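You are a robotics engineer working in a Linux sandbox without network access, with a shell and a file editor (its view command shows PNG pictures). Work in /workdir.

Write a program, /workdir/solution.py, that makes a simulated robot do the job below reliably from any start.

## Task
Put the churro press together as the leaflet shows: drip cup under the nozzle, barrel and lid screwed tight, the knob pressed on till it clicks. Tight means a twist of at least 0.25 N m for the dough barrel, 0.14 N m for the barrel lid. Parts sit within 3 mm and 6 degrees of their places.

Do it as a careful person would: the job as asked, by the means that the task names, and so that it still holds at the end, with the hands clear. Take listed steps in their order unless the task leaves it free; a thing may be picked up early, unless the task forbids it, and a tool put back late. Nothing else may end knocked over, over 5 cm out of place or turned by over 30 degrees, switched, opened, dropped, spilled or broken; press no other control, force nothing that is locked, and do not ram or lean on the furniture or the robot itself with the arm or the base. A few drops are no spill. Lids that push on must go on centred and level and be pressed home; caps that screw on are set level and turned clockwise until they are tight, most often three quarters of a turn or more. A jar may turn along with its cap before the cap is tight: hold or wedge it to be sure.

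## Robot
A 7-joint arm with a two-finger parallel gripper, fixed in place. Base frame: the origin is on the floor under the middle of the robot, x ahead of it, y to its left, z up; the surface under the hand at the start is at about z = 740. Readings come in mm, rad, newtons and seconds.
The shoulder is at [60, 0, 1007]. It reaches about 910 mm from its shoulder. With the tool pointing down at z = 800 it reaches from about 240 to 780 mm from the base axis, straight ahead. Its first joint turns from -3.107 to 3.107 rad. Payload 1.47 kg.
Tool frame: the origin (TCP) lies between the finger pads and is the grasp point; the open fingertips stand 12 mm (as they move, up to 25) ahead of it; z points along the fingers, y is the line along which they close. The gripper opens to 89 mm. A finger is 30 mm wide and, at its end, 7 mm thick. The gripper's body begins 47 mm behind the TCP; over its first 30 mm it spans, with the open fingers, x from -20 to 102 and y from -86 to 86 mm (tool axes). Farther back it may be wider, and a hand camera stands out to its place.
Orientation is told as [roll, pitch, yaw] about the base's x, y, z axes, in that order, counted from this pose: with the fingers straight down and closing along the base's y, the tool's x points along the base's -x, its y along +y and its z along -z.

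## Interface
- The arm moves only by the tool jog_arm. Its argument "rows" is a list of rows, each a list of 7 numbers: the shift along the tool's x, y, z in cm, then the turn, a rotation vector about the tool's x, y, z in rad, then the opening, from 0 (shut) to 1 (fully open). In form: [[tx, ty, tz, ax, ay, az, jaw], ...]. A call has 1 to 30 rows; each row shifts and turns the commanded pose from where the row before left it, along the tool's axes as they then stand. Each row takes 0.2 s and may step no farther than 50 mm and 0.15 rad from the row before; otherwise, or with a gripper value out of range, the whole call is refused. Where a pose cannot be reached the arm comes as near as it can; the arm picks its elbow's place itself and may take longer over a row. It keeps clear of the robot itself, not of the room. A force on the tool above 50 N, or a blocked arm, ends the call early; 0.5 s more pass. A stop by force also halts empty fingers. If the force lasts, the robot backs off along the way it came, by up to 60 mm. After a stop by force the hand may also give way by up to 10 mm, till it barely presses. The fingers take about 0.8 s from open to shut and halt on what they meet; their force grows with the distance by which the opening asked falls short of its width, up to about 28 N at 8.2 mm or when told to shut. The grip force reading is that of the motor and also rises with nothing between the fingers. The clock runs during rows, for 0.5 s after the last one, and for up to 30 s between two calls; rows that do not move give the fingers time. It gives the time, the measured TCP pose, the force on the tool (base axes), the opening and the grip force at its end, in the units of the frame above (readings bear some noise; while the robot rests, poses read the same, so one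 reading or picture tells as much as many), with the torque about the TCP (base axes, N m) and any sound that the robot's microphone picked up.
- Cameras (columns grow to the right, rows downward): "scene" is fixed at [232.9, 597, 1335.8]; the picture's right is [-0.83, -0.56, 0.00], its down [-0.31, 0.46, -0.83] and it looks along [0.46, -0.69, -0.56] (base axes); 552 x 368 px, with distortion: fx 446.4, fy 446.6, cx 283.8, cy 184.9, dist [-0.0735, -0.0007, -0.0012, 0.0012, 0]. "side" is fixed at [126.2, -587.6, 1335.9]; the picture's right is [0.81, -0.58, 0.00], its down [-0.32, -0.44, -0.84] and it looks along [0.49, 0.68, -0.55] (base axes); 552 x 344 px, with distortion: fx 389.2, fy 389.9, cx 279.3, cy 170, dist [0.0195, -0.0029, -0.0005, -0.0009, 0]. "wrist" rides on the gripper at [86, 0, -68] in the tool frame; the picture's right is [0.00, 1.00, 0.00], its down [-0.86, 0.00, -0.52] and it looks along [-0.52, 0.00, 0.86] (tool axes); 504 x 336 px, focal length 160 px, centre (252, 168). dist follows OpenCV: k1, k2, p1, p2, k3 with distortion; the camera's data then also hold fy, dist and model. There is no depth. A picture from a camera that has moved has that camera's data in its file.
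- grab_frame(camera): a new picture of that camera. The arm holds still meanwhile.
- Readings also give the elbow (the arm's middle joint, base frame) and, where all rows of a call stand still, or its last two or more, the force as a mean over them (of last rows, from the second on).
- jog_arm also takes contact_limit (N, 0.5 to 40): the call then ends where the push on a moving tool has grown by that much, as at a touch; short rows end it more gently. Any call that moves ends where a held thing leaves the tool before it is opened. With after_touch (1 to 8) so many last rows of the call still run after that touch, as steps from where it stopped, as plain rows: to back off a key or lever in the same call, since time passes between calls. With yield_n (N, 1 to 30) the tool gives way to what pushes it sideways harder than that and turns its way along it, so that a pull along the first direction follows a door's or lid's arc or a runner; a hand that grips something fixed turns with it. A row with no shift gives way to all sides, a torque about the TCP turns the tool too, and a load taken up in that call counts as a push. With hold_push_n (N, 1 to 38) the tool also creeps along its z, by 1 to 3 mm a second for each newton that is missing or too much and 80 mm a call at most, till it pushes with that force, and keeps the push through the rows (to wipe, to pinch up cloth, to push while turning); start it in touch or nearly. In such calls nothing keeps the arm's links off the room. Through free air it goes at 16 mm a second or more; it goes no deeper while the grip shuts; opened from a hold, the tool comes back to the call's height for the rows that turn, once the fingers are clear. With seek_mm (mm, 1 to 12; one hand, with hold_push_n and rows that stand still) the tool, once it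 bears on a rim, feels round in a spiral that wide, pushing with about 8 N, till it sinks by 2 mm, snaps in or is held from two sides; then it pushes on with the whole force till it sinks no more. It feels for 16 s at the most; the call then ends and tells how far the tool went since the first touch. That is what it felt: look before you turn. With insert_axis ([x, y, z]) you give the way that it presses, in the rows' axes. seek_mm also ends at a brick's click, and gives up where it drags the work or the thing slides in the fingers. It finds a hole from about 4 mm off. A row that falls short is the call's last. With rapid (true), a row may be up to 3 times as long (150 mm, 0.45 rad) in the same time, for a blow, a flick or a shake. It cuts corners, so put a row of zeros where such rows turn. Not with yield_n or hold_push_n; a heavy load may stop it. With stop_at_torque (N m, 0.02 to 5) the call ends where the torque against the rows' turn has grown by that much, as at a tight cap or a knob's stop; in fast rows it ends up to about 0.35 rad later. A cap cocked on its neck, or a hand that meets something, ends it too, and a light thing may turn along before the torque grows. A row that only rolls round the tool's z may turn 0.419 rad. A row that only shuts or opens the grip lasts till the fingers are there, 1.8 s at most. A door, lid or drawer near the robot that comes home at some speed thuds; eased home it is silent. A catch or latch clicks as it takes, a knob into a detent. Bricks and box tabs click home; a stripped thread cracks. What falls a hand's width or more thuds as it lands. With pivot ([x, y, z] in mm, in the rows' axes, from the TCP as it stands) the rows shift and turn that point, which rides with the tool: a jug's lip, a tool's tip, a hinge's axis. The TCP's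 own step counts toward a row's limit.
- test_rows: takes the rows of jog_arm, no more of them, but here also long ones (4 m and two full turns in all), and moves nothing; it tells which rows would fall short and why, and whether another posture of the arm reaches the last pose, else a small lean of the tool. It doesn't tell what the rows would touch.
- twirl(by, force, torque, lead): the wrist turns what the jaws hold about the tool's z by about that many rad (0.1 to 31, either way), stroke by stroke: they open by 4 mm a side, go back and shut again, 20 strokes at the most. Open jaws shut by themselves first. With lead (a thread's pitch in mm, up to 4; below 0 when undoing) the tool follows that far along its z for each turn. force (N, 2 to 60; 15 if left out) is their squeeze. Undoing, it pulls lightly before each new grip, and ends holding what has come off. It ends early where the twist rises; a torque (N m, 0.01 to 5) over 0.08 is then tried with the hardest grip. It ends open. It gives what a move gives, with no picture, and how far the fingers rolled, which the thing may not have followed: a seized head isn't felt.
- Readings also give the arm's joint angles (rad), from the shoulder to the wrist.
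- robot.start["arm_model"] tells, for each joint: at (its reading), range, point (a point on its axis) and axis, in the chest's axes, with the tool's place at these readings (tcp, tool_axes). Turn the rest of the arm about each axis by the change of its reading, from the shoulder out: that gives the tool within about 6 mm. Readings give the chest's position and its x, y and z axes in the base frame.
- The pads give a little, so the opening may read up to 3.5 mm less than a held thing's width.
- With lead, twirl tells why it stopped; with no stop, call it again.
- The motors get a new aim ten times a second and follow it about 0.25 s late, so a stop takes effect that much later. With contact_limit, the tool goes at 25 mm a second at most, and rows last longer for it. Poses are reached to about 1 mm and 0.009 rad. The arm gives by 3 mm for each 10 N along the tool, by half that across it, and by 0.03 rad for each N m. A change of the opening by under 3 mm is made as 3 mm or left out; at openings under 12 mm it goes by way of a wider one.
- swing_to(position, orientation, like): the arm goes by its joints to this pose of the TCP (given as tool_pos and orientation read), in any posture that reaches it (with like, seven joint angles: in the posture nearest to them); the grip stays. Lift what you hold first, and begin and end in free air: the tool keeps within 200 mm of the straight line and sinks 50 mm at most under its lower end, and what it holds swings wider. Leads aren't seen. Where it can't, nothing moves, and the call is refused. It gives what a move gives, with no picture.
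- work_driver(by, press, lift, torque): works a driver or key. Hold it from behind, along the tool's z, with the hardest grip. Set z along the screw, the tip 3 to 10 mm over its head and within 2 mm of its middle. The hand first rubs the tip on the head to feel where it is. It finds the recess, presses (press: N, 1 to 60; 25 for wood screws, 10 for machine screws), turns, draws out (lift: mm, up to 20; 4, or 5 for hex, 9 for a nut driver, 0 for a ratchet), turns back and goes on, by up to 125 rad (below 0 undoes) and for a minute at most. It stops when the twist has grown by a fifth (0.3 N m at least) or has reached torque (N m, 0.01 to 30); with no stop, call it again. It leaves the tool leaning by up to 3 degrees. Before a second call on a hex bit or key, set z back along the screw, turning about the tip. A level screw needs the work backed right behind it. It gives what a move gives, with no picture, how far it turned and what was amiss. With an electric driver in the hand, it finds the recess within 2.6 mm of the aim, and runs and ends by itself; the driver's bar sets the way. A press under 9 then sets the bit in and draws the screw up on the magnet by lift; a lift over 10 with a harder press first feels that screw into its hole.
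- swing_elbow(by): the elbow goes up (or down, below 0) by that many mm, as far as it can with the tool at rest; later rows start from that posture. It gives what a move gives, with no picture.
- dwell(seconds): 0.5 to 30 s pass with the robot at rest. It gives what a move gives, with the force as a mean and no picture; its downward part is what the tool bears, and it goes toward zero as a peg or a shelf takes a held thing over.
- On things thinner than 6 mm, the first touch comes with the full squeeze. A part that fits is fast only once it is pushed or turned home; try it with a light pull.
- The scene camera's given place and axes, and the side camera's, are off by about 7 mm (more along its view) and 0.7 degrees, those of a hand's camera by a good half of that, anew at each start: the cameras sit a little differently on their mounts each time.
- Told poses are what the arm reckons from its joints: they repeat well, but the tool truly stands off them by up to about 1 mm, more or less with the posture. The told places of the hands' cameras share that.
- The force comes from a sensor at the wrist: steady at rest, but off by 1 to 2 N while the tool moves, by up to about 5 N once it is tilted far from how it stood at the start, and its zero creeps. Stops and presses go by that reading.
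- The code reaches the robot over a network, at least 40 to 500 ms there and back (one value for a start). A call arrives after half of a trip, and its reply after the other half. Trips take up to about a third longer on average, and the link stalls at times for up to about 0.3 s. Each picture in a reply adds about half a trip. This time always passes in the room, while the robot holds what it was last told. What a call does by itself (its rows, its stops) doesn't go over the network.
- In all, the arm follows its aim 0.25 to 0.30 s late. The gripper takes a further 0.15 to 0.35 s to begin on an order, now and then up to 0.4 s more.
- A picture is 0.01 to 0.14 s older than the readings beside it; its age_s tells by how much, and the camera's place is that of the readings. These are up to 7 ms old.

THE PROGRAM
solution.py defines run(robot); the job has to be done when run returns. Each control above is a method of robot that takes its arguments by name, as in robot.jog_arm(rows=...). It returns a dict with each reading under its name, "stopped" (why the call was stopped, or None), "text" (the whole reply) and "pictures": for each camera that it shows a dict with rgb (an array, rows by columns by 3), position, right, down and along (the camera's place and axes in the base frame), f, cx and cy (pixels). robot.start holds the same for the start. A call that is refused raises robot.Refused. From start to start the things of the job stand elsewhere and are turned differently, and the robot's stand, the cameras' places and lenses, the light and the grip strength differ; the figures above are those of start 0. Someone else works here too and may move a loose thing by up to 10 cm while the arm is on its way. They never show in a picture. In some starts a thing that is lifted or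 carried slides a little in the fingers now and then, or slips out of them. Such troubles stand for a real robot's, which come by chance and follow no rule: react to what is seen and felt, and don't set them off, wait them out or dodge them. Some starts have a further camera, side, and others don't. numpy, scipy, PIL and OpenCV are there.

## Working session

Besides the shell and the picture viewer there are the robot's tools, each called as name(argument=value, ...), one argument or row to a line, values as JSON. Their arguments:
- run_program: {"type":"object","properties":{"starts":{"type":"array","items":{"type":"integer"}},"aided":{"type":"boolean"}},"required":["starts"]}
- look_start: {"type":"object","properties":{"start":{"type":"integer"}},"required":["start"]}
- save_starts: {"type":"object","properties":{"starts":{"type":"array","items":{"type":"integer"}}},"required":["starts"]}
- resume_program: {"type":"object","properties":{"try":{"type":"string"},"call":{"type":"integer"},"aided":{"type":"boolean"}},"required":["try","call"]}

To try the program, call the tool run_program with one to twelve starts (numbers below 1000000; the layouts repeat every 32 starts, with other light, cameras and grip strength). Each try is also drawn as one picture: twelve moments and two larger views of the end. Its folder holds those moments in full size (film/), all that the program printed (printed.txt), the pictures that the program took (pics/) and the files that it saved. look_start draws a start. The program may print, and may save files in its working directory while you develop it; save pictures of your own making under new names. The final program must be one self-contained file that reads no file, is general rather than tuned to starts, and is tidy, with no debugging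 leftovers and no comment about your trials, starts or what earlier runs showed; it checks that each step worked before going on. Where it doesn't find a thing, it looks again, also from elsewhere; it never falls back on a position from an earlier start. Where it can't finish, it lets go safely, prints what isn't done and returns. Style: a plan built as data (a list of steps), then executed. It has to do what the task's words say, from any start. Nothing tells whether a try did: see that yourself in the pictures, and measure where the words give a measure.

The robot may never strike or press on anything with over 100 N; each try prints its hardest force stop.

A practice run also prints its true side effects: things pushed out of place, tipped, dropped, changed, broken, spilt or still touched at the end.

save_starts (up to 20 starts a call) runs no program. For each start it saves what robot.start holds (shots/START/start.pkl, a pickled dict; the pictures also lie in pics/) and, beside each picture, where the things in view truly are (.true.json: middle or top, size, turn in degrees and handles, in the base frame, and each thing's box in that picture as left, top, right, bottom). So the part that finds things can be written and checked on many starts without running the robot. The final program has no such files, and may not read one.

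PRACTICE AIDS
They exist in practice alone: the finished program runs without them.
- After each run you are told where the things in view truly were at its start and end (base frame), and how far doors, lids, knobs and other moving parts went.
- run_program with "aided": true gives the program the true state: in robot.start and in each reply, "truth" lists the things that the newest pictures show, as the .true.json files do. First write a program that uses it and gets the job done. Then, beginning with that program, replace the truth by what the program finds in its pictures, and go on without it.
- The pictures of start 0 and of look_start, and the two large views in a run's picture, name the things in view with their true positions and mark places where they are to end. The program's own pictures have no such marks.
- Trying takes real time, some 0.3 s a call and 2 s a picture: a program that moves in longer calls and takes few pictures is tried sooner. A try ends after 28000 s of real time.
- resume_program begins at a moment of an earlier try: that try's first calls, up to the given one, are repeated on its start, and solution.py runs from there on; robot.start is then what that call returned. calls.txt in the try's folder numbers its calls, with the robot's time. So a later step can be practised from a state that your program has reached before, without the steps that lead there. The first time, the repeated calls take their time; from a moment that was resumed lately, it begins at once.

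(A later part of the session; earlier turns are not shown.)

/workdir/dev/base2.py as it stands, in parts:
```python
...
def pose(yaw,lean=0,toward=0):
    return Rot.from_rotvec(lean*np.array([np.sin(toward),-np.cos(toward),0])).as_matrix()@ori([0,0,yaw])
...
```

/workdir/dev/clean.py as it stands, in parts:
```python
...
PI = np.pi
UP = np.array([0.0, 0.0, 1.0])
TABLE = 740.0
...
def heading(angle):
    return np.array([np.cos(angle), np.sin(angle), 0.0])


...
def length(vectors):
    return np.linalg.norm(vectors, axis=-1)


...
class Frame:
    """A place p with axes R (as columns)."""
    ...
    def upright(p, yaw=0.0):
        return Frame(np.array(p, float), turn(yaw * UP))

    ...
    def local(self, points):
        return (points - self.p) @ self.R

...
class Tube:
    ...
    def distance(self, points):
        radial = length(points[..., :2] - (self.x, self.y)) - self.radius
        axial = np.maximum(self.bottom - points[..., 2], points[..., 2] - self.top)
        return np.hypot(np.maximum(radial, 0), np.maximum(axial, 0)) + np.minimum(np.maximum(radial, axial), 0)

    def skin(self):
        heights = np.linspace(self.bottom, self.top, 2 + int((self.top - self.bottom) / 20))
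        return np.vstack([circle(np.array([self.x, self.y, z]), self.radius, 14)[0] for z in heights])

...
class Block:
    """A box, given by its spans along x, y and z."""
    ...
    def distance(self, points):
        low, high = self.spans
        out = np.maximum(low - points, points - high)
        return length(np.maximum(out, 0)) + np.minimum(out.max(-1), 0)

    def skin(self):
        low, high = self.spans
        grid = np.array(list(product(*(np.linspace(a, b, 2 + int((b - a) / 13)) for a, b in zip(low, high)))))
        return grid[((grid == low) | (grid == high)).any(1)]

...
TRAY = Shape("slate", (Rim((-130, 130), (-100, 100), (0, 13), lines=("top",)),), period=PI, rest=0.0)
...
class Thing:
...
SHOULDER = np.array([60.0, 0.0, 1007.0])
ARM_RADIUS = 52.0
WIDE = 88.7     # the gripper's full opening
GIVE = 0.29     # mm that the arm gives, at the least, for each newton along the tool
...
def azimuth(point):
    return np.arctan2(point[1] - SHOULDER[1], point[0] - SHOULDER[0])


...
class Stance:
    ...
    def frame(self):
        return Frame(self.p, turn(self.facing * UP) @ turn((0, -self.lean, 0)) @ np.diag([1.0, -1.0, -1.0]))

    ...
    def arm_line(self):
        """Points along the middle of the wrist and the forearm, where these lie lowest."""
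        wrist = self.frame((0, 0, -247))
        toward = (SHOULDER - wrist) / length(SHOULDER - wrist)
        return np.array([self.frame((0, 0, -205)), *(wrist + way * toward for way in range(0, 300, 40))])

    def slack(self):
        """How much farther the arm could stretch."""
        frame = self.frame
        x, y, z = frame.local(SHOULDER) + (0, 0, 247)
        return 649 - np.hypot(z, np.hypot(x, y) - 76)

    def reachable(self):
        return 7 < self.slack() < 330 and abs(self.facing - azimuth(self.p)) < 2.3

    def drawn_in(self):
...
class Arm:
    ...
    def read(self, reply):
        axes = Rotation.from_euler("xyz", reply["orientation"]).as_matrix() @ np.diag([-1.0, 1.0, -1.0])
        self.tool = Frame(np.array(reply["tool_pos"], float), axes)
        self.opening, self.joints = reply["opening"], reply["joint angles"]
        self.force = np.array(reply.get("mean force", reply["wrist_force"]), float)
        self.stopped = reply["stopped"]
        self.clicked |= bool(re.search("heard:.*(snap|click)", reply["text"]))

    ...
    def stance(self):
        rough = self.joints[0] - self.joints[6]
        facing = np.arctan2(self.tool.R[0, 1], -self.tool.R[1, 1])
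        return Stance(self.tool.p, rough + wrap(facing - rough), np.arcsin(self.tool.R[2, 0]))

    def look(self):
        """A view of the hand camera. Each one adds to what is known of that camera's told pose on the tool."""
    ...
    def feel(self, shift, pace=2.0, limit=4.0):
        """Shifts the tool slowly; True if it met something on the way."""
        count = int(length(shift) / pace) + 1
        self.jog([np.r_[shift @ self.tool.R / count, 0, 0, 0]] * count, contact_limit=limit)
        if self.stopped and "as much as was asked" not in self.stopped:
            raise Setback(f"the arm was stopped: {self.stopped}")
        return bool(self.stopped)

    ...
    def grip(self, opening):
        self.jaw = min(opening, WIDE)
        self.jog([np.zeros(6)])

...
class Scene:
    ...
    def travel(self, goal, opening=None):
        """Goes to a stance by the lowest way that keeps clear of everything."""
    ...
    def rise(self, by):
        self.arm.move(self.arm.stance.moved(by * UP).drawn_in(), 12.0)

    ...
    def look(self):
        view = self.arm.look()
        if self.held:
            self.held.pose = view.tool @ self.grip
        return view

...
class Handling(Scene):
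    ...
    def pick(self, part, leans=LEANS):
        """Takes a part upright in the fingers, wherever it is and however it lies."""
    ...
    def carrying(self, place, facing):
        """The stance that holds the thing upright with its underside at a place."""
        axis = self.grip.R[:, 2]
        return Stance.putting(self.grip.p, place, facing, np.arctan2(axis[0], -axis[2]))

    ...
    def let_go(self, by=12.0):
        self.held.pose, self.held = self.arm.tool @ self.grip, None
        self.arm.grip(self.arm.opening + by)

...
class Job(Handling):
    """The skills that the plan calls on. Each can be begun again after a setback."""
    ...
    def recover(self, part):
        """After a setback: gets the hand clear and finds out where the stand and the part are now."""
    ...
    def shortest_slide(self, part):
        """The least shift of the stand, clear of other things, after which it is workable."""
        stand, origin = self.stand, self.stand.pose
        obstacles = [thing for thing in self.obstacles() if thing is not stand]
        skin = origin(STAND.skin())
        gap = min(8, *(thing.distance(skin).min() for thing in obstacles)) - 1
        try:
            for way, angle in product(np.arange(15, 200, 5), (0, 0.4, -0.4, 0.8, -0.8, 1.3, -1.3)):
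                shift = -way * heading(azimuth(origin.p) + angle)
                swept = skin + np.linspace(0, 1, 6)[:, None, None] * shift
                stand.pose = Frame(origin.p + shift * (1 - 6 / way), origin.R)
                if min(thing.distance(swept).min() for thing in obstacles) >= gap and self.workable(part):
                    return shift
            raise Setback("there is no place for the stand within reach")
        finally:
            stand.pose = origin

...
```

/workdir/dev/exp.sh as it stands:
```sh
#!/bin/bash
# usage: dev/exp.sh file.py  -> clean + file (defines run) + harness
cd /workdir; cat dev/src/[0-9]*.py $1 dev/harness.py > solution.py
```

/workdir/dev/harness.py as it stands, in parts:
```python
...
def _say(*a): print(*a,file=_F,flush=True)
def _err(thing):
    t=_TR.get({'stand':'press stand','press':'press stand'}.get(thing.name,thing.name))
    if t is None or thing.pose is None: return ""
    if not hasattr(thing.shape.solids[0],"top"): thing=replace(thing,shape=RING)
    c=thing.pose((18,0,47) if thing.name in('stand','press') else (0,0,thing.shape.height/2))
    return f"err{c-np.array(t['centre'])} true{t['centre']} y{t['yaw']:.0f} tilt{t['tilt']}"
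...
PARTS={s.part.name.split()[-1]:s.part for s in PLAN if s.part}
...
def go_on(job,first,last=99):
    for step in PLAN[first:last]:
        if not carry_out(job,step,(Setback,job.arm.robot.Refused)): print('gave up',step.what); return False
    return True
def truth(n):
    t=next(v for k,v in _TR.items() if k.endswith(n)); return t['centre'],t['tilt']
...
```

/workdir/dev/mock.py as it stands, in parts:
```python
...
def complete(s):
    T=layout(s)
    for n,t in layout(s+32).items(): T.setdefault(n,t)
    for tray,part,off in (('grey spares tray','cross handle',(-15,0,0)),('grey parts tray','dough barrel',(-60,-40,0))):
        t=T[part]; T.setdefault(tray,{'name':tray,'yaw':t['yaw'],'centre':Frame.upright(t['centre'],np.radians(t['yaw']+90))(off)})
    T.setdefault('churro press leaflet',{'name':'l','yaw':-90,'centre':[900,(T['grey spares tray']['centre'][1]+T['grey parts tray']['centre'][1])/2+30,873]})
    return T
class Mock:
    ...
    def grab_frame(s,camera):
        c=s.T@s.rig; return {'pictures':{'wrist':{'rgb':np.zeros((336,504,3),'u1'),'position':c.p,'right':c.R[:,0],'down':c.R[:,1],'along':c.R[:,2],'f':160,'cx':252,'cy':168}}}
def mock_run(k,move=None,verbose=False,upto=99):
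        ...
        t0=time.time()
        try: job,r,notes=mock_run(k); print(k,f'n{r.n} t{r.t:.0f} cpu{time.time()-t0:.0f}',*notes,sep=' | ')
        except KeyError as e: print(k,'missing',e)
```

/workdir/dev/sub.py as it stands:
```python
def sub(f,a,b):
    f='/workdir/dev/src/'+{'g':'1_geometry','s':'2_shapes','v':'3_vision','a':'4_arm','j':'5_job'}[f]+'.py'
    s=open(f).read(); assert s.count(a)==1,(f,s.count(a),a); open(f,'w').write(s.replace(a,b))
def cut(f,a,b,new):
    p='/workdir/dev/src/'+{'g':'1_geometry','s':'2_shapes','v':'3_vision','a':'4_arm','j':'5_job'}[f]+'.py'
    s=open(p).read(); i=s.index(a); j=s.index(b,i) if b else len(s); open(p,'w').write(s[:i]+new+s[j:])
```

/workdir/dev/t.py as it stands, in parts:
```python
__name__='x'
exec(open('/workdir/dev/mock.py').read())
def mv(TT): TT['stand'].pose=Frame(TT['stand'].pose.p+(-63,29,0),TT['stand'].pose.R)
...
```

```bash
cd /workdir; cat > dev/ed.py <<'E'
exec(open('/workdir/dev/sub.py').read())
sub('a','''        return 7 < self.slack() < 330 and abs(self.facing - azimuth(self.p)) < 2.3
''','''        clear_of_body = length(self.frame(WRIST)[:2]) > 280
        return clear_of_body and self.slack() > 7 and abs(self.facing - azimuth(self.p)) < 2.3
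''')
sub('a','''ARM_RADIUS = 52.0
''','''WRIST = np.array([0.0, 0.0, -247.0])    # in the tool frame
ARM_RADIUS = 52.0
''')
sub('a','wrist = self.frame((0, 0, -247))','wrist = self.frame(WRIST)')
sub('a','''        frame = self.frame
        x, y, z = frame.local(SHOULDER) + (0, 0, 247)
''','''        x, y, z = self.frame.local(SHOULDER) - WRIST
''')
sub('j','product(np.arange(15, 200, 5), (0, 0.4, -0.4, 0.8, -0.8, 1.3, -1.3))','product(np.arange(15, 200, 5), sorted(np.arange(-7, 9) * PI / 8, key=abs))')
E
python dev/ed.py; cat > dev/t2.py <<'E'
import sys
args=sys.argv[1:]
__name__='x'
exec(open('/workdir/dev/mock.py').read())
for k in eval(args[0]):
  for rep in range(int(args[1])):
    rng=np.random.default_rng(k*100+rep); T=complete(k)
    trays=[Thing('t',replace(TRAY,solids=(Block((-130,130),(-100,100),(0,13)),)),Frame.upright((*t['centre'][:2],740),np.radians(t['yaw']+90))) for n,t in T.items() if 'tray' in n]
    sh=[0]
    def mv(TT):
        o=TT['stand'].pose
        for _ in range(200):
            s=rng.uniform(60,100)*heading(rng.uniform(0,2*PI)); TT['stand'].pose=Frame(o.p+s,o.R); sk=TT['stand'].skin()
            if min(t.distance(sk).min() for t in trays)>3 and sk[:,0].max()<T['churro press leaflet']['centre'][0]-100: sh[0]=s; return
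        TT['stand'].pose=o
    t0=time.time()
    job,r,notes=mock_run(k,mv,upto=int(args[2])); print(k,rep,np.round(sh[0]),f'cpu{time.time()-t0:.0f}',*[n for n in notes if 'pick c' not in n],sep=' | ',flush=True)
E
(timeout 570 python dev/t2.py 'range(0,16)' 3 3 > dev/m0.txt 2>&1 &) ; timeout 570 python dev/t2.py 'range(16,32)' 3 3 > dev/m1.txt 2>&1; sleep 5; cat dev/m0.txt dev/m1.txt | grep -v '| slid0 [-0-9.]*$'; cat dev/m0.txt dev/m1.txt | wc -l
```

```text
0 | 1 | [ 77. -25.   0.] | cpu2 | slid25 0.3
0 | 2 | [78. 51.  0.] | cpu3 | slid25 0.3
5 | 0 | [ 62. -47.   0.] | cpu2 | slid15 0.3
8 | 0 | [73.  6.  0.] | cpu2 | slid25 0.3
10 | 1 | [84.  8.  0.] | cpu2 | slid30 0.3
12 | 0 | [70. 44.  0.] | cpu2 | slid15 0.3
13 | 1 | [ 37. -49.   0.] | cpu2 | slid25 0.3
14 | 0 | [17. 68.  0.] | cpu7 | slid35 -0.27
14 | 1 | [-32.  84.   0.] | cpu4 | slid15 -0.27
15 | 1 | [66. -7.  0.] | cpu3 | slid15 0.3
16 | 0 | [73. -0.  0.] | cpu2 | slid20 0.3
16 | 2 | [86. 33.  0.] | cpu2 | slid30 0.3
24 | 1 | [78. 34.  0.] | cpu3 | slid25 0.3
28 | 2 | [ 74. -17.   0.] | cpu2 | slid20 0.3
29 | 0 | [12. 65.  0.] | cpu2 | slid20 0.3
30 | 0 | [ 64. -55.   0.] | cpu2 | slid15 0.3
96
```

```bash
cd /workdir; dev/exp.sh dev/e3.py; (nohup python dev/t2.py 'range(0,32)' 2 99 > dev/m2.txt 2>&1 &); grep -v '^#' runs/038_start2/log.txt | grep -n -A28 'pick sealing' | cut -c1-230 | head -70
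```

```text
51:== pick sealing ring
52-== take sealing ring
53-     confirm sealing ring ok 0.65/0.67 [584.6 116.8 750.9] y0.1 tilt0.0 d[-0.4 -0.  -0.5] err[-0.4 -1.2 -1.1] true[585.0, 118.0, 755.0] y-90 tilt0
54-     confirm dough barrel ok 0.79/0.60 [704.7 200.5 742.7] y1.6 tilt0.0 d[-0.2  0.6 -0.5] err[-0.3  0.5 -1.3] true[705.0, 200.0, 799.0] y-90 tilt0
55-     confirm plunger ok 0.78/0.75 [705.3 114.6 742.1] y-0.0 tilt0.0 d[-0.3  0.8 -0.9] err[ 0.3 -0.4 -1.9] true[705.0, 115.0, 827.0] y-90 tilt0
56-     confirm sealing ring ok 0.69/0.59 [583.8 118.1 751.8] y0.1 tilt0.0 d[-0.8  1.3  0.9] err[-1.2  0.1 -0.2] true[585.0, 118.0, 755.0] y-90 tilt0
57-     confirm sealing ring ok 0.55/0.59 0.55/0.59 0.54/0.60 0.30/0.29 0.34/0.24 0.52/0.65 [583.5 118.6 777.2] y89.0 tilt0.2 d[0.1 1.6 0.6] err[-0.5  1.6  1.2] true[584.0, 117.0, 779.0] y-90 tilt0
58-     confirm sealing ring FAILED 0.21/0.02 0.20/0.02 0.16/0.05 0.18/0.05 0.17/0.06 0.18/0.03 [673.1 -72.5 859.3] y-6.6 tilt0.2 d[0. 0. 0.] err[  90.1 -191.5  107.3] true[583.0, 119.0, 755.0] y-90 tilt0
59-!!!! SETBACK the sealing ring is not in the fingers as it should be
60-== recover sealing ring
61-     confirm sealing ring FAILED 0.19/0.02 0.19/0.02 0.13/0.03 0.17/0.05 0.13/0.06 0.17/0.03 [672.9 -72.4 859.3] y-6.6 tilt0.2 d[0. 0. 0.] err[  89.9 -191.4  107.3] true[583.0, 119.0, 755.0] y-90 tilt0
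62-== measure_stand 
63-== inspect sealing ring
64-     confirm press ok 0.78/0.61 [695.9 -74.6 740.1] y175.4 tilt0.0 d[0.5 0.1 0.1] err[-1.1  0.8  0.1] true[679.0, -74.0, 787.0] y-95 tilt0
65-     confirm sealing ring FAILED 0.22/0.09 [695.9 -74.6 818. ] y-94.6 tilt0.0 d[0. 0. 0.] err[ 112.9 -193.6   66. ] true[583.0, 119.0, 755.0] y-90 tilt0
66-     confirm press ok 0.72/0.61 [695.4 -75.4 739.3] y175.4 tilt0.0 d[-0.5 -0.8 -0.7] err[-1.6  0.  -0.7] true[679.0, -74.0, 787.0] y-95 tilt0
67-     confirm sealing ring FAILED 0.22/0.13 0.31/0.09 0.24/0.10 0.36/0.06 [695.9 -74.6 818. ] y-94.6 tilt0.0 d[0. 0. 0.] err[ 112.9 -193.6   66. ] true[583.0, 119.0, 755.0] y-90 tilt0
68-     confirm press ok 0.75/0.56 [695.9 -74.5 739.5] y175.3 tilt0.0 d[ 0.   0.1 -0.5] err[-1.   1.  -0.5] true[679.0, -74.0, 787.0] y-95 tilt0
69-     confirm sealing ring FAILED 0.22/0.13 0.26/0.11 0.23/0.12 0.33/0.08 [695.9 -74.6 818. ] y-94.6 tilt0.0 d[0. 0. 0.] err[ 112.9 -193.6   66. ] true[583.0, 119.0, 755.0] y-90 tilt0
70-== present sealing ring
71:== pick sealing ring
72-== find 
73-     search sealing ring ok 0.68/0.48 0.23/0.08 0.24/0.00 [580.6 118.2 750.8] y2.8 tilt0.7  err[-2.5 -0.8 -1.2] true[583.0, 119.0, 755.0] y-90 tilt0
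74-== examine sealing ring
75-     study sealing ring ok 0.63/0.69 [581.6 119.  751.8] y-162.6 tilt0.0 d[1.1 0.8 1. ] err[-1.4  0.  -0.2] true[583.0, 119.0, 755.0] y-90 tilt0
76-== take sealing ring
77-     confirm sealing ring ok 0.62/0.61 [581.5 118.4 751.1] y-162.6 tilt0.0 d[-0.1 -0.6 -0.7] err[-1.5 -0.6 -0.9] true[583.0, 119.0, 755.0] y-90 tilt0
78-     confirm sealing ring ok 0.53/0.58 0.54/0.58 0.41/0.32 0.32/0.28 0.28/0.20 0.54/0.54 [580.8 120.  776.9] y91.0 tilt1.0 d[-0.   0.6  0.7] err[-1.2  1.   0.9] true[582.0, 119.0, 779.0] y-90 tilt0
79-     confirm sealing ring ok 0.52/0.77 0.38/0.61 0.42/0.53 0.25/0.35 0.27/0.26 0.52/0.78 [673.9 -72.4 859.3] y-6.8 tilt2.6 d[0.1 0.2 0.5] err[-0.2  0.7  0.3] true[674.0, -73.0, 862.0] y172 tilt2
80-     confirm press ok 0.71/0.57 [695.6 -74.6 740. ] y175.4 tilt0.0 d[-0.3  0.   0. ] err[-1.3  0.8  0. ] true[679.0, -74.0, 787.0] y-95 tilt0
81-     confirm sealing ring ok 0.56/0.73 0.57/0.74 0.47/0.68 0.36/0.56 0.29/0.24 0.35/0.52 [696.9 -74.5 841.1] y-6.7 tilt0.1 d[0.5 0.  0.6] err[-0.1  0.5  0.1] true[697.0, -75.0, 844.0] y172 tilt2
82-== let_go 
83-== inspect sealing ring
84-     confirm press ok 0.76/0.60 [695.7 -74.6 739.7] y175.4 tilt0.0 d[-0.2 -0.  -0.3] err[-1.2  0.8 -0.3] true[679.0, -74.0, 787.0] y-95 tilt0
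85-     confirm sealing ring ok 0.85/0.58 [696.  -75.2 818.9] y-6.7 tilt0.6 d[ 0.3 -0.6  0.9] err[0.1 0.8 0.9] true[696.0, -76.0, 821.0] y172 tilt0
86-== present dough barrel
87-== pick dough barrel
88-== take dough barrel
89-     confirm dough barrel ok 0.79/0.65 [703.5 200.3 742.6] y1.6 tilt0.0 d[-1.3 -0.2 -0.1] err[-1.5  0.3 -1.4] true[705.0, 200.0, 799.0] y-90 tilt0
90-     confirm plunger ok 0.82/0.76 [703.4 114.3 742.3] y-0.0 tilt0.0 d[-1.9 -0.3  0.2] err[-1.6 -0.7 -1.7] true[705.0, 115.0, 827.0] y-90 tilt0
91-     confirm dough barrel ok 0.65/0.81 [703.3 200.9 743. ] y1.6 tilt0.0 d[-0.1  0.6  0.3] err[-1.7  0.9 -1. ] true[705.0, 200.0, 799.0] y-90 tilt0
92-     confirm dough barrel ok 0.60/0.69 0.60/0.70 0.51/0.69 0.48/0.68 0.43/0.66 0.40/0.60 [702.6 202.  768.6] y28.8 tilt0.5 d[-0.3  0.1 -0.6] err[-1.   0.7 -0.4] true[704.0, 201.0, 824.0] y-90 tilt0
93-     confirm dough barrel ok 0.71/0.63 0.71/0.63 0.51/0.60 0.47/0.58 0.42/0.56 0.58/0.51 [674.4 -71.9 858.6] y-6.4 tilt0.6 d[ 0.  -0.  -0.5] err[-0.7  0.6 -0.4] true[675.0, -73.0, 914.0] y-125 tilt1
94-     confirm press ok 0.68/0.60 [695.8 -74.9 740.4] y175.4 tilt0.0 d[ 0.1 -0.3  0.4] err[-1.1  0.5  0.4] true[679.0, -74.0, 787.0] y-95 tilt0
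95-     confirm dough barrel ok 0.76/0.63 0.76/0.63 0.50/0.60 0.48/0.58 0.47/0.57 0.76/0.63 [695.4 -74.9 840. ] y-6.4 tilt0.5 d[-0.2  0.  -0.5] err[-0.  1. -1.] true[695.0, -76.0, 896.0] y-125 tilt0
96-== insert dough barrel
97-     confirm dough barrel ok 0.73/0.59 0.72/0.59 0.43/0.57 0.45/0.54 0.43/0.51 0.59/0.56 [696.9 -74.4 829.8] y-6.4 tilt0.4 d[-0.2  0.  -0.3] err[ 0.5  1.6 -0.2] true[696.0, -76.0, 885.0] y-125 tilt0
98-== let_go 
99-== inspect dough barrel
```

run_program(
  starts=[0,3,4,5],
  aided=true,
)

```text
start 0: the program ran to its end; ended at 301 s after 166 calls; force stops 0; side effects: none; picture: runs/040_start0/film.png
truly, at the start (base frame, mm): press stand middle [635.0, -30.0, 787.0], turned -90.0 degrees; drip cup middle [570.0, -225.0, 753.0], turned -90.0 degrees; star nozzle middle [585.0, 255.0, 753.0], turned -90.0 degrees; sealing ring middle [585.0, 168.0, 755.0], turned -90.0 degrees; plunger middle [705.0, 165.0, 827.0], turned -90.0 degrees; cross handle middle [660.0, -270.0, 753.0], turned -90.0 degrees; dough barrel middle [705.0, 250.0, 799.0], turned -90.0 degrees; barrel lid middle [570.0, -312.0, 753.0], turned -90.0 degrees; top knob middle [727.0, -270.0, 756.0], turned -90.0 degrees; grey spares tray middle [645.0, -270.0, 746.0], turned -90.0 degrees
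truly, at the end (base frame, mm): press stand middle [635.0, -30.0, 787.0], turned -90.0 degrees; drip cup middle [570.0, -225.0, 753.0], turned -90.0 degrees; star nozzle middle [585.0, 255.0, 753.0], turned -90.0 degrees; sealing ring middle [585.0, 168.0, 755.0], turned -90.0 degrees; plunger middle [705.0, 165.0, 827.0], turned -90.0 degrees; cross handle middle [660.0, -270.0, 753.0], turned -90.0 degrees; dough barrel middle [705.0, 249.0, 799.0], turned -55.0 degrees; barrel lid middle [570.0, -311.0, 753.0], turned -45.0 degrees; top knob middle [727.0, -270.0, 756.0], turned -90.0 degrees; grey spares tray middle [645.0, -270.0, 746.0], turned -90.0 degrees
barrel call 24 fell ([686.0, 104.0, 777.0], 101) -> ([423.0, 205.0, 820.0], 1) held err[ 0.2 -0.  -0.1] tr 63 calls
lid call 109 fell ([624.0, -182.0, 761.0], 15) -> ([429.0, -299.0, 774.0], 0) held err[ 0.2 -0.   0.3] tr 50 calls
knob setup there is no room for the hand
calls 166 pics 51 cpu 51

start 3: the program ran to its end; ended at 115 s after 57 calls; force stops 0; side effects: none; picture: runs/040_start3/film.png
truly, at the start (base frame, mm): press stand middle [668.0, -113.0, 787.0], turned -1.0 degrees; drip cup middle [570.0, -325.0, 753.0], turned -90.0 degrees; star nozzle middle [584.0, 153.0, 753.0], turned -87.0 degrees; sealing ring middle [589.0, 66.0, 755.0], turned -87.0 degrees; plunger middle [709.0, 70.0, 827.0], turned -87.0 degrees; cross handle middle [660.0, -370.0, 753.0], turned -90.0 degrees; dough barrel middle [704.0, 155.0, 799.0], turned -87.0 degrees; barrel lid middle [570.0, -412.0, 753.0], turned -90.0 degrees; top knob middle [727.0, -370.0, 756.0], turned -90.0 degrees; grey parts tray middle [646.0, 112.0, 746.0], turned -87.0 degrees
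truly, at the end (base frame, mm): press stand middle [668.0, -113.0, 787.0], turned -1.0 degrees; drip cup middle [570.0, -325.0, 753.0], turned -90.0 degrees; star nozzle middle [584.0, 153.0, 753.0], turned -87.0 degrees; sealing ring middle [589.0, 66.0, 755.0], turned -87.0 degrees; plunger middle [709.0, 70.0, 827.0], turned -87.0 degrees; cross handle middle [660.0, -370.0, 753.0], turned -90.0 degrees; dough barrel middle [646.0, 104.0, 769.0], turned -173.0 degrees; barrel lid middle [570.0, -412.0, 753.0], turned -90.0 degrees; top knob middle [727.0, -370.0, 756.0], turned -90.0 degrees; grey parts tray middle [646.0, 112.0, 746.0], turned -87.0 degrees; churro press leaflet middle [909.0, -67.0, 873.0], turned -88.0 degrees
   there is no room for the hand
   there is no room for the hand
   there is no room for the hand
barrel call 24 fell ([646.0, 104.0, 769.0], 90) -> ([646.0, 104.0, 769.0], 90) NOT HELD  33 calls
calls 57 pics 20 cpu 34

start 4: the program ran to its end; ended at 115 s after 58 calls; force stops 0; side effects: none; picture: runs/040_start4/film.png
truly, at the start (base frame, mm): press stand middle [638.0, -31.0, 787.0], turned -90.0 degrees; drip cup middle [564.0, -227.0, 753.0], turned -89.0 degrees; star nozzle middle [572.0, 247.0, 753.0], turned -87.0 degrees; sealing ring middle [578.0, 160.0, 755.0], turned -87.0 degrees; plunger middle [698.0, 164.0, 827.0], turned -87.0 degrees; cross handle middle [655.0, -270.0, 753.0], turned -89.0 degrees; dough barrel middle [693.0, 249.0, 799.0], turned -87.0 degrees; barrel lid middle [566.0, -314.0, 753.0], turned -89.0 degrees; top knob middle [722.0, -269.0, 756.0], turned -89.0 degrees; grey spares tray middle [640.0, -271.0, 746.0], turned -89.0 degrees
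truly, at the end (base frame, mm): press stand middle [638.0, -31.0, 787.0], turned -90.0 degrees; drip cup middle [564.0, -227.0, 753.0], turned -89.0 degrees; star nozzle middle [572.0, 247.0, 753.0], turned -87.0 degrees; sealing ring middle [578.0, 160.0, 755.0], turned -87.0 degrees; plunger middle [698.0, 164.0, 827.0], turned -87.0 degrees; cross handle middle [655.0, -270.0, 753.0], turned -89.0 degrees; dough barrel middle [693.0, 249.0, 799.0], turned -87.0 degrees; barrel lid middle [610.0, -126.0, 759.0], turned 65.0 degrees; top knob middle [722.0, -269.0, 756.0], turned -89.0 degrees; grey spares tray middle [640.0, -271.0, 746.0], turned -89.0 degrees; churro press leaflet middle [924.0, -4.0, 873.0], turned -90.0 degrees; grey parts tray middle [635.0, 206.0, 746.0], turned -87.0 degrees
   there is no room for the hand
   there is no room for the hand
   there is no room for the hand
lid call 23 fell ([610.0, -126.0, 759.0], 160) -> ([610.0, -126.0, 759.0], 160) NOT HELD  35 calls
calls 58 pics 20 cpu 31

start 5: the program ran to its end; ended at 758 s after 367 calls; force stops 0; side effects: none; picture: runs/040_start5/film.png
truly, at the start (base frame, mm): press stand middle [636.0, 70.0, 787.0], turned -90.0 degrees; drip cup middle [570.0, -125.0, 753.0], turned -90.0 degrees; star nozzle middle [565.0, 349.0, 753.0], turned -84.0 degrees; sealing ring middle [574.0, 262.0, 755.0], turned -84.0 degrees; plunger middle [694.0, 272.0, 827.0], turned -84.0 degrees; cross handle middle [660.0, -170.0, 753.0], turned -90.0 degrees; dough barrel middle [685.0, 356.0, 799.0], turned -84.0 degrees; barrel lid middle [570.0, -212.0, 753.0], turned -90.0 degrees; top knob middle [727.0, -170.0, 756.0], turned -90.0 degrees; grey parts tray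 middle [629.0, 310.0, 746.0], turned -84.0 degrees
truly, at the end (base frame, mm): press stand middle [636.0, 70.0, 787.0], turned -90.0 degrees; drip cup middle [570.0, -125.0, 753.0], turned -90.0 degrees; star nozzle middle [565.0, 349.0, 753.0], turned -84.0 degrees; sealing ring middle [574.0, 262.0, 755.0], turned -84.0 degrees; plunger middle [694.0, 272.0, 827.0], turned -84.0 degrees; cross handle middle [660.0, -170.0, 753.0], turned -90.0 degrees; dough barrel middle [685.0, 356.0, 799.0], turned -84.0 degrees; barrel lid middle [711.0, -46.0, 769.0], turned 85.0 degrees; top knob middle [727.0, -170.0, 756.0], turned -90.0 degrees; grey parts tray middle [629.0, 310.0, 746.0], turned -84.0 degrees; churro press leaflet middle [898.0, 93.0, 873.0], turned -91.0 degrees; grey spares tray middle [645.0, -170.0, 746.0], turned -90.0 degrees
barrel setup there is no room for the hand
   the barrel lid is not found
   the barrel lid is not found
   the barrel lid is not found
lid call 23 fell ([711.0, -46.0, 769.0], 90) -> ([711.0, -46.0, 769.0], 90) NOT HELD  344 calls
calls 367 pics 149 cpu 162
```

```bash
cd /workdir; sed -n 30,80p dev/lib.py; cat dev/fallen.py; for r in 3 4; do grep -v '^#' runs/040_start$r/log.txt | grep -A14 '@@@@' | cut -c1-220 | head -30; done;  grep -v '^#' runs/040_start5/log.txt | grep -A30 '@@@@ lid' | cut -c1-220
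```

```text
    while len(ims)%nc: ims.append(ims[0]*0)
    cv2.imwrite(path,np.vstack([np.hstack(ims[i:i+nc]) for i in range(0,len(ims),nc)]))
def mvec(m): return np.r_[m.p,Rotation.from_matrix(m.R).as_rotvec()*100]
STARTS=(0,1,2,3,5,6,7,9,14,17,20,21)
def sight_of(s):
    S=Sight(); S.mount=Frame.upright((0,0,0)).nudged(np.array(json.load(open('/workdir/dev/cal.json'))[str(s)])); return S
NAMES={**SH,'stand':STAND}
def dec(e):
    if isinstance(e,str): return globals()[e]
    def so(x): return Mapped(so(x[0]),x[1],x[2]) if len(x)==3 else globals()[x[0]].solids[x[1]]
    return replace(globals()[e[0]],solids=tuple(so(x) for x in e[1]),shiny=e[2])
def run_data(run):
    d=f'/workdir/runs/{run}/'; st=pickle.load(open(d+'start.pkl','rb')); rig='wrist' in st.get('pictures',{}) and toolof(st).inverse()@camera_frame(st['pictures']['wrist'])
    V=[]
    for s in pickle.load(open(d+'shots.pkl','rb')):
        if 'wrist' not in s['pictures']: V.append(None); continue
        v=View(s['pictures']['wrist'],Frame(*s['rig']) if s.get('rig') else rig,s['state']['opening']); v.raw=s['pictures']['wrist']['rgb']; v.truth=s.get('truth'); v.call=s['call']; V.append(v)
    F=[]
    for kind,k,n,name,ok,m,poses,before in pickle.load(open(d+'fits.pkl','rb')):
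        S=Sight(); S.mount=Frame.upright((0,0,0)).nudged(m); T={a:Thing(a,dec(b[2]) if len(b)>2 else NAMES[a],Frame(*b[:2])) for a,b in poses.items()}
        F.append(dict(kind=kind,k=k,views=V[k-n+1:k+1],name=name,ok=ok,S=S,T=T,before=before and Frame(*before)))
    return V,F
def show_fit(f,box=(122,20,382,250),sc=2.5,refit=False):
    t=f['T'][f['name']]
    if refit: f['S'].fit(f['views'],{t:RESTING},f['T'].values(),reaches=(5,3.5,2.2,1.5,1.2))
    im=overlay(f['S'],f['views'][-1],[t],box,sc,list(f['T'].values())); cv2.putText(im,f"{f['k']} {f['name']}",(3,14),0,.5,(255,0,255),1); return im
exec(open('/workdir/dev/lib.py').read())
def fallen_data(run):
    V,F=run_data(run); last=max(i for i,v in enumerate(V) if v is None); T={}
    for v in V[last+1:]:
        for t in v.truth or []: T[t['name']]=t
    last=next(i for i in range(last+1,len(V)) if abs(V[i].tool.p[2]-985)<3 and abs(V[i].tool.p[0]-570)<3)-1
    return V[:3],V[last+1:last+10],V[last+10:],F[-1]['S'],T,F
def crop(S,v,c,r=45,out=300):
    cam=S.camera(v); p=v.pixels(cam,np.array(c,float)); h=r*v.focal/cam.local(np.array(c,float))[2]
    M=np.array([[out/2/h,0,out/2-p[0]*out/2/h],[0,out/2/h,out/2-p[1]*out/2/h]]); return cv2.warpAffine(v.raw[...,::-1],M,(out,out),flags=cv2.INTER_CUBIC)
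@@@@ barrel
== pick dough barrel
== take dough barrel
     confirm star nozzle ok 0.77/0.78 [584.2 152.5 744.8] y-0.0 tilt0.0 d[ 0.1 -0.1  0.1] err[ 0.2 -0.5  0.8] true[584.0, 153.0, 753.0] y-87 tilt0
     confirm sealing ring ok 0.69/0.69 [589.3  65.  752.8] y-0.3 tilt0.0 d[ 0.1 -0.7 -0.3] err[ 0.3 -1.   0.8] true[589.0, 66.0, 755.0] y-87 tilt0
     confirm dough barrel ok 0.80/0.52 [704.3 154.7 744.9] y0.4 tilt0.0 d[-0.1 -0.1 -0.1] err[ 0.3 -0.3  0.9] true[704.0, 155.0, 799.0] y-87 tilt0
     confirm plunger ok 0.84/0.62 [709.6  69.2 744.7] y-0.0 tilt0.0 d[ 0.3 -0.7 -0. ] err[ 0.6 -0.8  0.7] true[709.0, 70.0, 827.0] y-87 tilt0
     confirm dough barrel ok 0.67/0.65 [704.2 154.9 745. ] y0.4 tilt0.0 d[-0.1  0.2  0.1] err[ 0.2 -0.1  1. ] true[704.0, 155.0, 799.0] y-87 tilt0
     confirm dough barrel ok 0.63/0.48 0.53/0.50 0.42/0.50 0.35/0.48 0.28/0.46 0.52/0.46 [704.3 154.7 770. ] y36.4 tilt0.2 d[0.8 0.4 1.2] err[ 0.2 -0.4  1. ] true[704.0, 155.0, 824.0] y-87 tilt0
== recover dough barrel
     confirm dough barrel FAILED 0.09/0.28 0.14/0.30 0.10/0.31 0.13/0.30 0.10/0.31 0.11/0.24 [653.3  27.9 859.3] y36.0 tilt0.1 d[0. 0. 0.] err[  7.3 -76.2 145.3] true[646.0, 104.0, 769.0] y-173 tilt90
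== measure_stand 
     confirm press ok 0.75/0.66 [669.  -95.5 741.4] y-91.1 tilt0.0 d[ 0.6 -0.1 -0.4] err[ 0.6 -0.5  1.4] true[668.0, -113.0, 787.0] y-1 tilt0
     confirm press ok 0.69/0.62 [669.5 -95.4 741.7] y-91.1 tilt0.0 d[0.5 0.1 1.7] err[ 1.1 -0.4  1.7] true[668.0, -113.0, 787.0] y-1 tilt0
     confirm press ok 0.71/0.56 [668.9 -95.2 741.3] y-91.4 tilt0.0 d[-0.6  0.2  1.3] err[ 0.5 -0.2  1.3] true[668.0, -113.0, 787.0] y-1 tilt0
@@@@ lid
== pick barrel lid
== take barrel lid
     confirm drip cup ok 0.78/0.79 [ 564.6 -226.7  744.4] y0.0 tilt0.0 d[1.6 0.3 0.3] err[0.6 0.3 0.4] true[564.0, -227.0, 753.0] y-89 tilt0
     confirm barrel lid ok 0.69/0.70 [ 565.9 -313.9  744.2] y0.0 tilt0.0 d[1.5 0.4 0.5] err[-0.1  0.1  0.7] true[566.0, -314.0, 753.0] y-89 tilt0
     confirm cross handle ok 0.79/0.83 [ 655.8 -270.   743.3] y-89.1 tilt0.0 d[1.8 1.3 0.6] err[ 0.8  0.  -0.7] true[655.0, -270.0, 753.0] y-89 tilt0
     confirm top knob ok 0.82/0.45 [ 723.3 -268.3  743. ] y-0.0 tilt0.0 d[2.3 1.5 0.1] err[ 1.3  0.7 -0.9] true[722.0, -269.0, 756.0] y-89 tilt0
     confirm barrel lid ok 0.74/0.83 [ 566.1 -314.   744.9] y0.0 tilt0.0 d[ 0.2 -0.1  0.7] err[ 0.1 -0.   1.4] true[566.0, -314.0, 753.0] y-89 tilt0
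     confirm barrel lid ok 0.69/0.72 0.69/0.73 0.45/0.74 0.23/0.74 0.31/0.57 0.69/0.73 [ 566.8 -314.1  770.5] y-43.3 tilt0.1 d[ 0.5 -0.4  1.2] err[ 0.8 -0.1  1. ] true[566.0, -314.0, 779.0] y-89 tilt0
== recover barrel lid
     confirm barrel lid FAILED 0.18/0.07 0.19/0.07 0.15/0.07 0.17/0.07 0.14/0.07 0.15/0.08 [ 611.2 -137.9 1014.7] y-43.3 tilt0.2 d[0. 0. 0.] err[  1.3 -11.9 265.2] true[610.0, -126.0, 759.0] y65 tilt160
== measure_stand 
     confirm press ok 0.64/0.76 [656.5 -30.9 740.9] y-179.7 tilt0.0 d[ 1.3 -0.2  0.5] err[0.5 0.1 0.9] true[638.0, -31.0, 787.0] y-90 tilt0
     confirm press ok 0.65/0.78 [654.8 -30.6 740.6] y-179.6 tilt0.0 d[-1.7  0.3  0.6] err[-1.2  0.3  0.6] true[638.0, -31.0, 787.0] y-90 tilt0
     confirm press ok 0.68/0.70 [655.9 -30.6 741.3] y-179.7 tilt0.0 d[ 1.1 -0.   1.3] err[-0.1  0.3  1.3] true[638.0, -31.0, 787.0] y-90 tilt0
@@@@ lid
== pick barrel lid
== take barrel lid
     confirm drip cup ok 0.86/0.71 [ 570.1 -125.   744.7] y-0.0 tilt0.0 d[0.3 0.  0.2] err[ 0.1 -0.   0.7] true[570.0, -125.0, 753.0] y-90 tilt0
     confirm barrel lid ok 0.69/0.70 [ 570.1 -211.8  744.9] y-0.0 tilt0.0 d[0.4 0.5 0.2] err[0.1 0.2 1.4] true[570.0, -212.0, 753.0] y-90 tilt0
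     confirm cross handle ok 0.90/0.75 [ 660.2 -169.7  744.1] y-90.0 tilt0.0 d[ 0.1  0.2 -0.1] err[0.2 0.3 0.1] true[660.0, -170.0, 753.0] y-90 tilt0
     confirm barrel lid ok 0.76/0.86 [ 570.2 -211.8  744.5] y-0.0 tilt0.0 d[ 0.1 -0.1 -0.4] err[0.2 0.2 1. ] true[570.0, -212.0, 753.0] y-90 tilt0
     confirm barrel lid ok 0.71/0.69 0.71/0.69 0.23/0.72 0.21/0.72 0.29/0.55 0.71/0.69 [ 570.5 -211.7  769.6] y-34.0 tilt0.1 d[0.1 0.1 0.4] err[0.5 0.3 0.1] true[570.0, -212.0, 779.0] y-90 tilt0
== recover barrel lid
     confirm barrel lid FAILED 0.16/0.12 0.13/0.12 0.10/0.12 0.10/0.12 0.11/0.12 0.10/0.13 [ 632.1   -2.3 1014.7] y-34.1 tilt0.5 d[0. 0. 0.] err[-78.8  43.7 255.2] true[711.0, -46.0, 769.0] y85 tilt90
== measure_stand 
     confirm press ok 0.72/0.75 [653.3  70.  740.8] y-179.9 tilt0.0 d[ 0.4 -0.   0.3] err[-0.7 -0.1  0.8] true[636.0, 70.0, 787.0] y-90 tilt0
     confirm press ok 0.57/0.77 [653.7  70.2 740.8] y-180.0 tilt0.0 d[0.4 0.2 0.8] err[-0.3  0.2  0.8] true[636.0, 70.0, 787.0] y-90 tilt0
     confirm press ok 0.66/0.70 [653.3  70.4 739.9] y179.9 tilt0.0 d[-0.4  0.2 -0.1] err[-0.7  0.4 -0.1] true[636.0, 70.0, 787.0] y-90 tilt0
     confirm press ok 0.63/0.76 [653.2  70.3 740.2] y180.0 tilt0.0 d[-0.1 -0.1  0.2] err[-0.8  0.3  0.2] true[636.0, 70.0, 787.0] y-90 tilt0
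== inspect barrel lid
     confirm press ok 0.72/0.59 [652.7  70.4 740.7] y-179.9 tilt0.0 d[-0.6  0.1  0.7] err[-1.3  0.4  0.7] true[636.0, 70.0, 787.0] y-90 tilt0
     confirm barrel lid FAILED 0.00/0.00 [685.5 357.5 923.5] y-89.9 tilt0.0 d[0. 0. 0.] err[-25.5 403.5 164. ] true[711.0, -46.0, 769.0] y85 tilt90
     confirm press ok 0.73/0.43 [652.8  69.8 739.8] y180.0 tilt0.0 d[ 0.2 -0.6 -0.2] err[-1.2 -0.2 -0.2] true[636.0, 70.0, 787.0] y-90 tilt0
     confirm barrel lid FAILED 0.00/0.00 0.00/0.00 0.00/0.00 0.00/0.00 0.00/0.00 0.00/0.00 [685.5 357.5 923.5] y-89.9 tilt0.0 d[0. 0. 0.] err[-25.5 403.5 164. ] true[711.0, -46.0, 769.0] y85 tilt90
     confirm press ok 0.76/0.49 [653.2  70.6 739.9] y-180.0 tilt0.0 d[ 0.5  0.2 -0.1] err[-0.8  0.6 -0.1] true[636.0, 70.0, 787.0] y-90 tilt0
     confirm barrel lid FAILED 0.00/0.00 0.00/0.00 0.00/0.00 0.00/0.00 0.00/0.00 0.00/0.00 [685.5 357.5 923.5] y-89.9 tilt0.0 d[0. 0. 0.] err[-25.5 403.5 164. ] true[711.0, -46.0, 769.0] y85 tilt90
== pick barrel lid
== find 
     search barrel lid ok 0.29/0.37 0.28/0.39 0.20/0.37 0.23/0.35 [701.7 -46.7 744.6] y0.0 tilt2.5  err[ -9.5  -0.3 -14.9] true[711.0, -46.0, 769.0] y85 tilt90
== examine barrel lid
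     study barrel lid FAILED 0.24/0.45 [701.5 -45.6 741.5] y108.5 tilt0.0 d[-0.2  1.1 -3.1] err[ -9.5   0.4 -18. ] true[711.0, -46.0, 769.0] y85 tilt90
== find 
     search barrel lid FAILED 0.27/0.39 0.23/0.37
     search barrel lid ok 0.36/0.81 0.35/0.52 0.31/0.62 [668.   17.3 742.4] y0.2 tilt6.4  err[-42.7  62.3 -17.2] true[711.0, -46.0, 769.0] y85 tilt90
== examine barrel lid
```

```bash
cd /workdir; cat > dev/e3.py <<'E'

import os
def run(robot):
    j=Job(robot,PARTS.values()); a=j.arm; go_on(j,0,1); j.measured=True; seed=int(j.stand.pose.p[0]*7+j.stand.pose.p[1]*3); rng=np.random.default_rng(seed)
    names=NAMES[seed%len(NAMES)]
    for n in names:
        P=PARTS[n]; t=j.things[P.name]; _say('@@@@',n)
        try:
            j.pick(P,[0.0,0.12,.24]); home=t.pose.p.copy(); h=rng.uniform(0,115)
            j.rise(h); a.grip(a.opening+14); a.grip(0)
            robot.dwell(seconds=2); robot.grab_frame(camera='scene'); fell=truth(n); c0=robot.n
        except Setback as e: print(n,'setup',e); a.grip(WIDE); j.held=None; j.rise(60); continue
        for k in range(3):
            try:
                j.recover(P); j.pick(P,[0.0,0.12,.24]); j.look(); break
            except (Setback,robot.Refused) as e: print('  ',e)
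        print(n,f'h{h+25:.0f} call',c0,'fell',*fell,'->',truth(n)[1],'held' if j.held else 'NOT HELD',_err(t)[:19] if j.held else '',robot.n-c0,'calls')
        if j.held:
            try:
                j.travel(j.carrying(np.r_[home[:2],TABLE+P.shape.rest+8],a.stance.facing)); a.feel(-12*UP,1.5,3); j.let_go(14); j.rise(P.shape.height)
            except Setback as e: print('back',e); return
        else: a.grip(WIDE)
NAMES=[('nozzle','lid','knob','barrel'),('cup','knob','handle','plunger'),('lid','ring','nozzle','barrel'),('knob','nozzle','cup','plunger')]
E
dev/exp.sh dev/e3.py; cat dev/m2.txt | grep -v '| slid0 [-0-9.]*$'; wc -l dev/m2.txt
```

```text
0 | 1 | [ 77. -25.   0.] | cpu11 | slid25 0.3
5 | 0 | [ 62. -47.   0.] | cpu15 | slid15 0.3
8 | 0 | [73.  6.  0.] | cpu13 | slid25 0.3
10 | 1 | [84.  8.  0.] | cpu12 | slid30 0.3
12 | 0 | [70. 44.  0.] | cpu11 | slid15 0.3
13 | 1 | [ 37. -49.   0.] | cpu12 | slid25 0.3
14 | 0 | [17. 68.  0.] | cpu19 | slid35 -0.27
14 | 1 | [-32.  84.   0.] | cpu17 | slid15 -0.27
15 | 1 | [66. -7.  0.] | cpu12 | slid15 0.3
16 | 0 | [73. -0.  0.] | cpu12 | slid20 0.3
24 | 1 | [78. 34.  0.] | cpu13 | slid25 0.3
29 | 0 | [12. 65.  0.] | cpu18 | slid20 0.3
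30 | 0 | [ 64. -55.   0.] | cpu15 | slid15 0.3
64 dev/m2.txt
```

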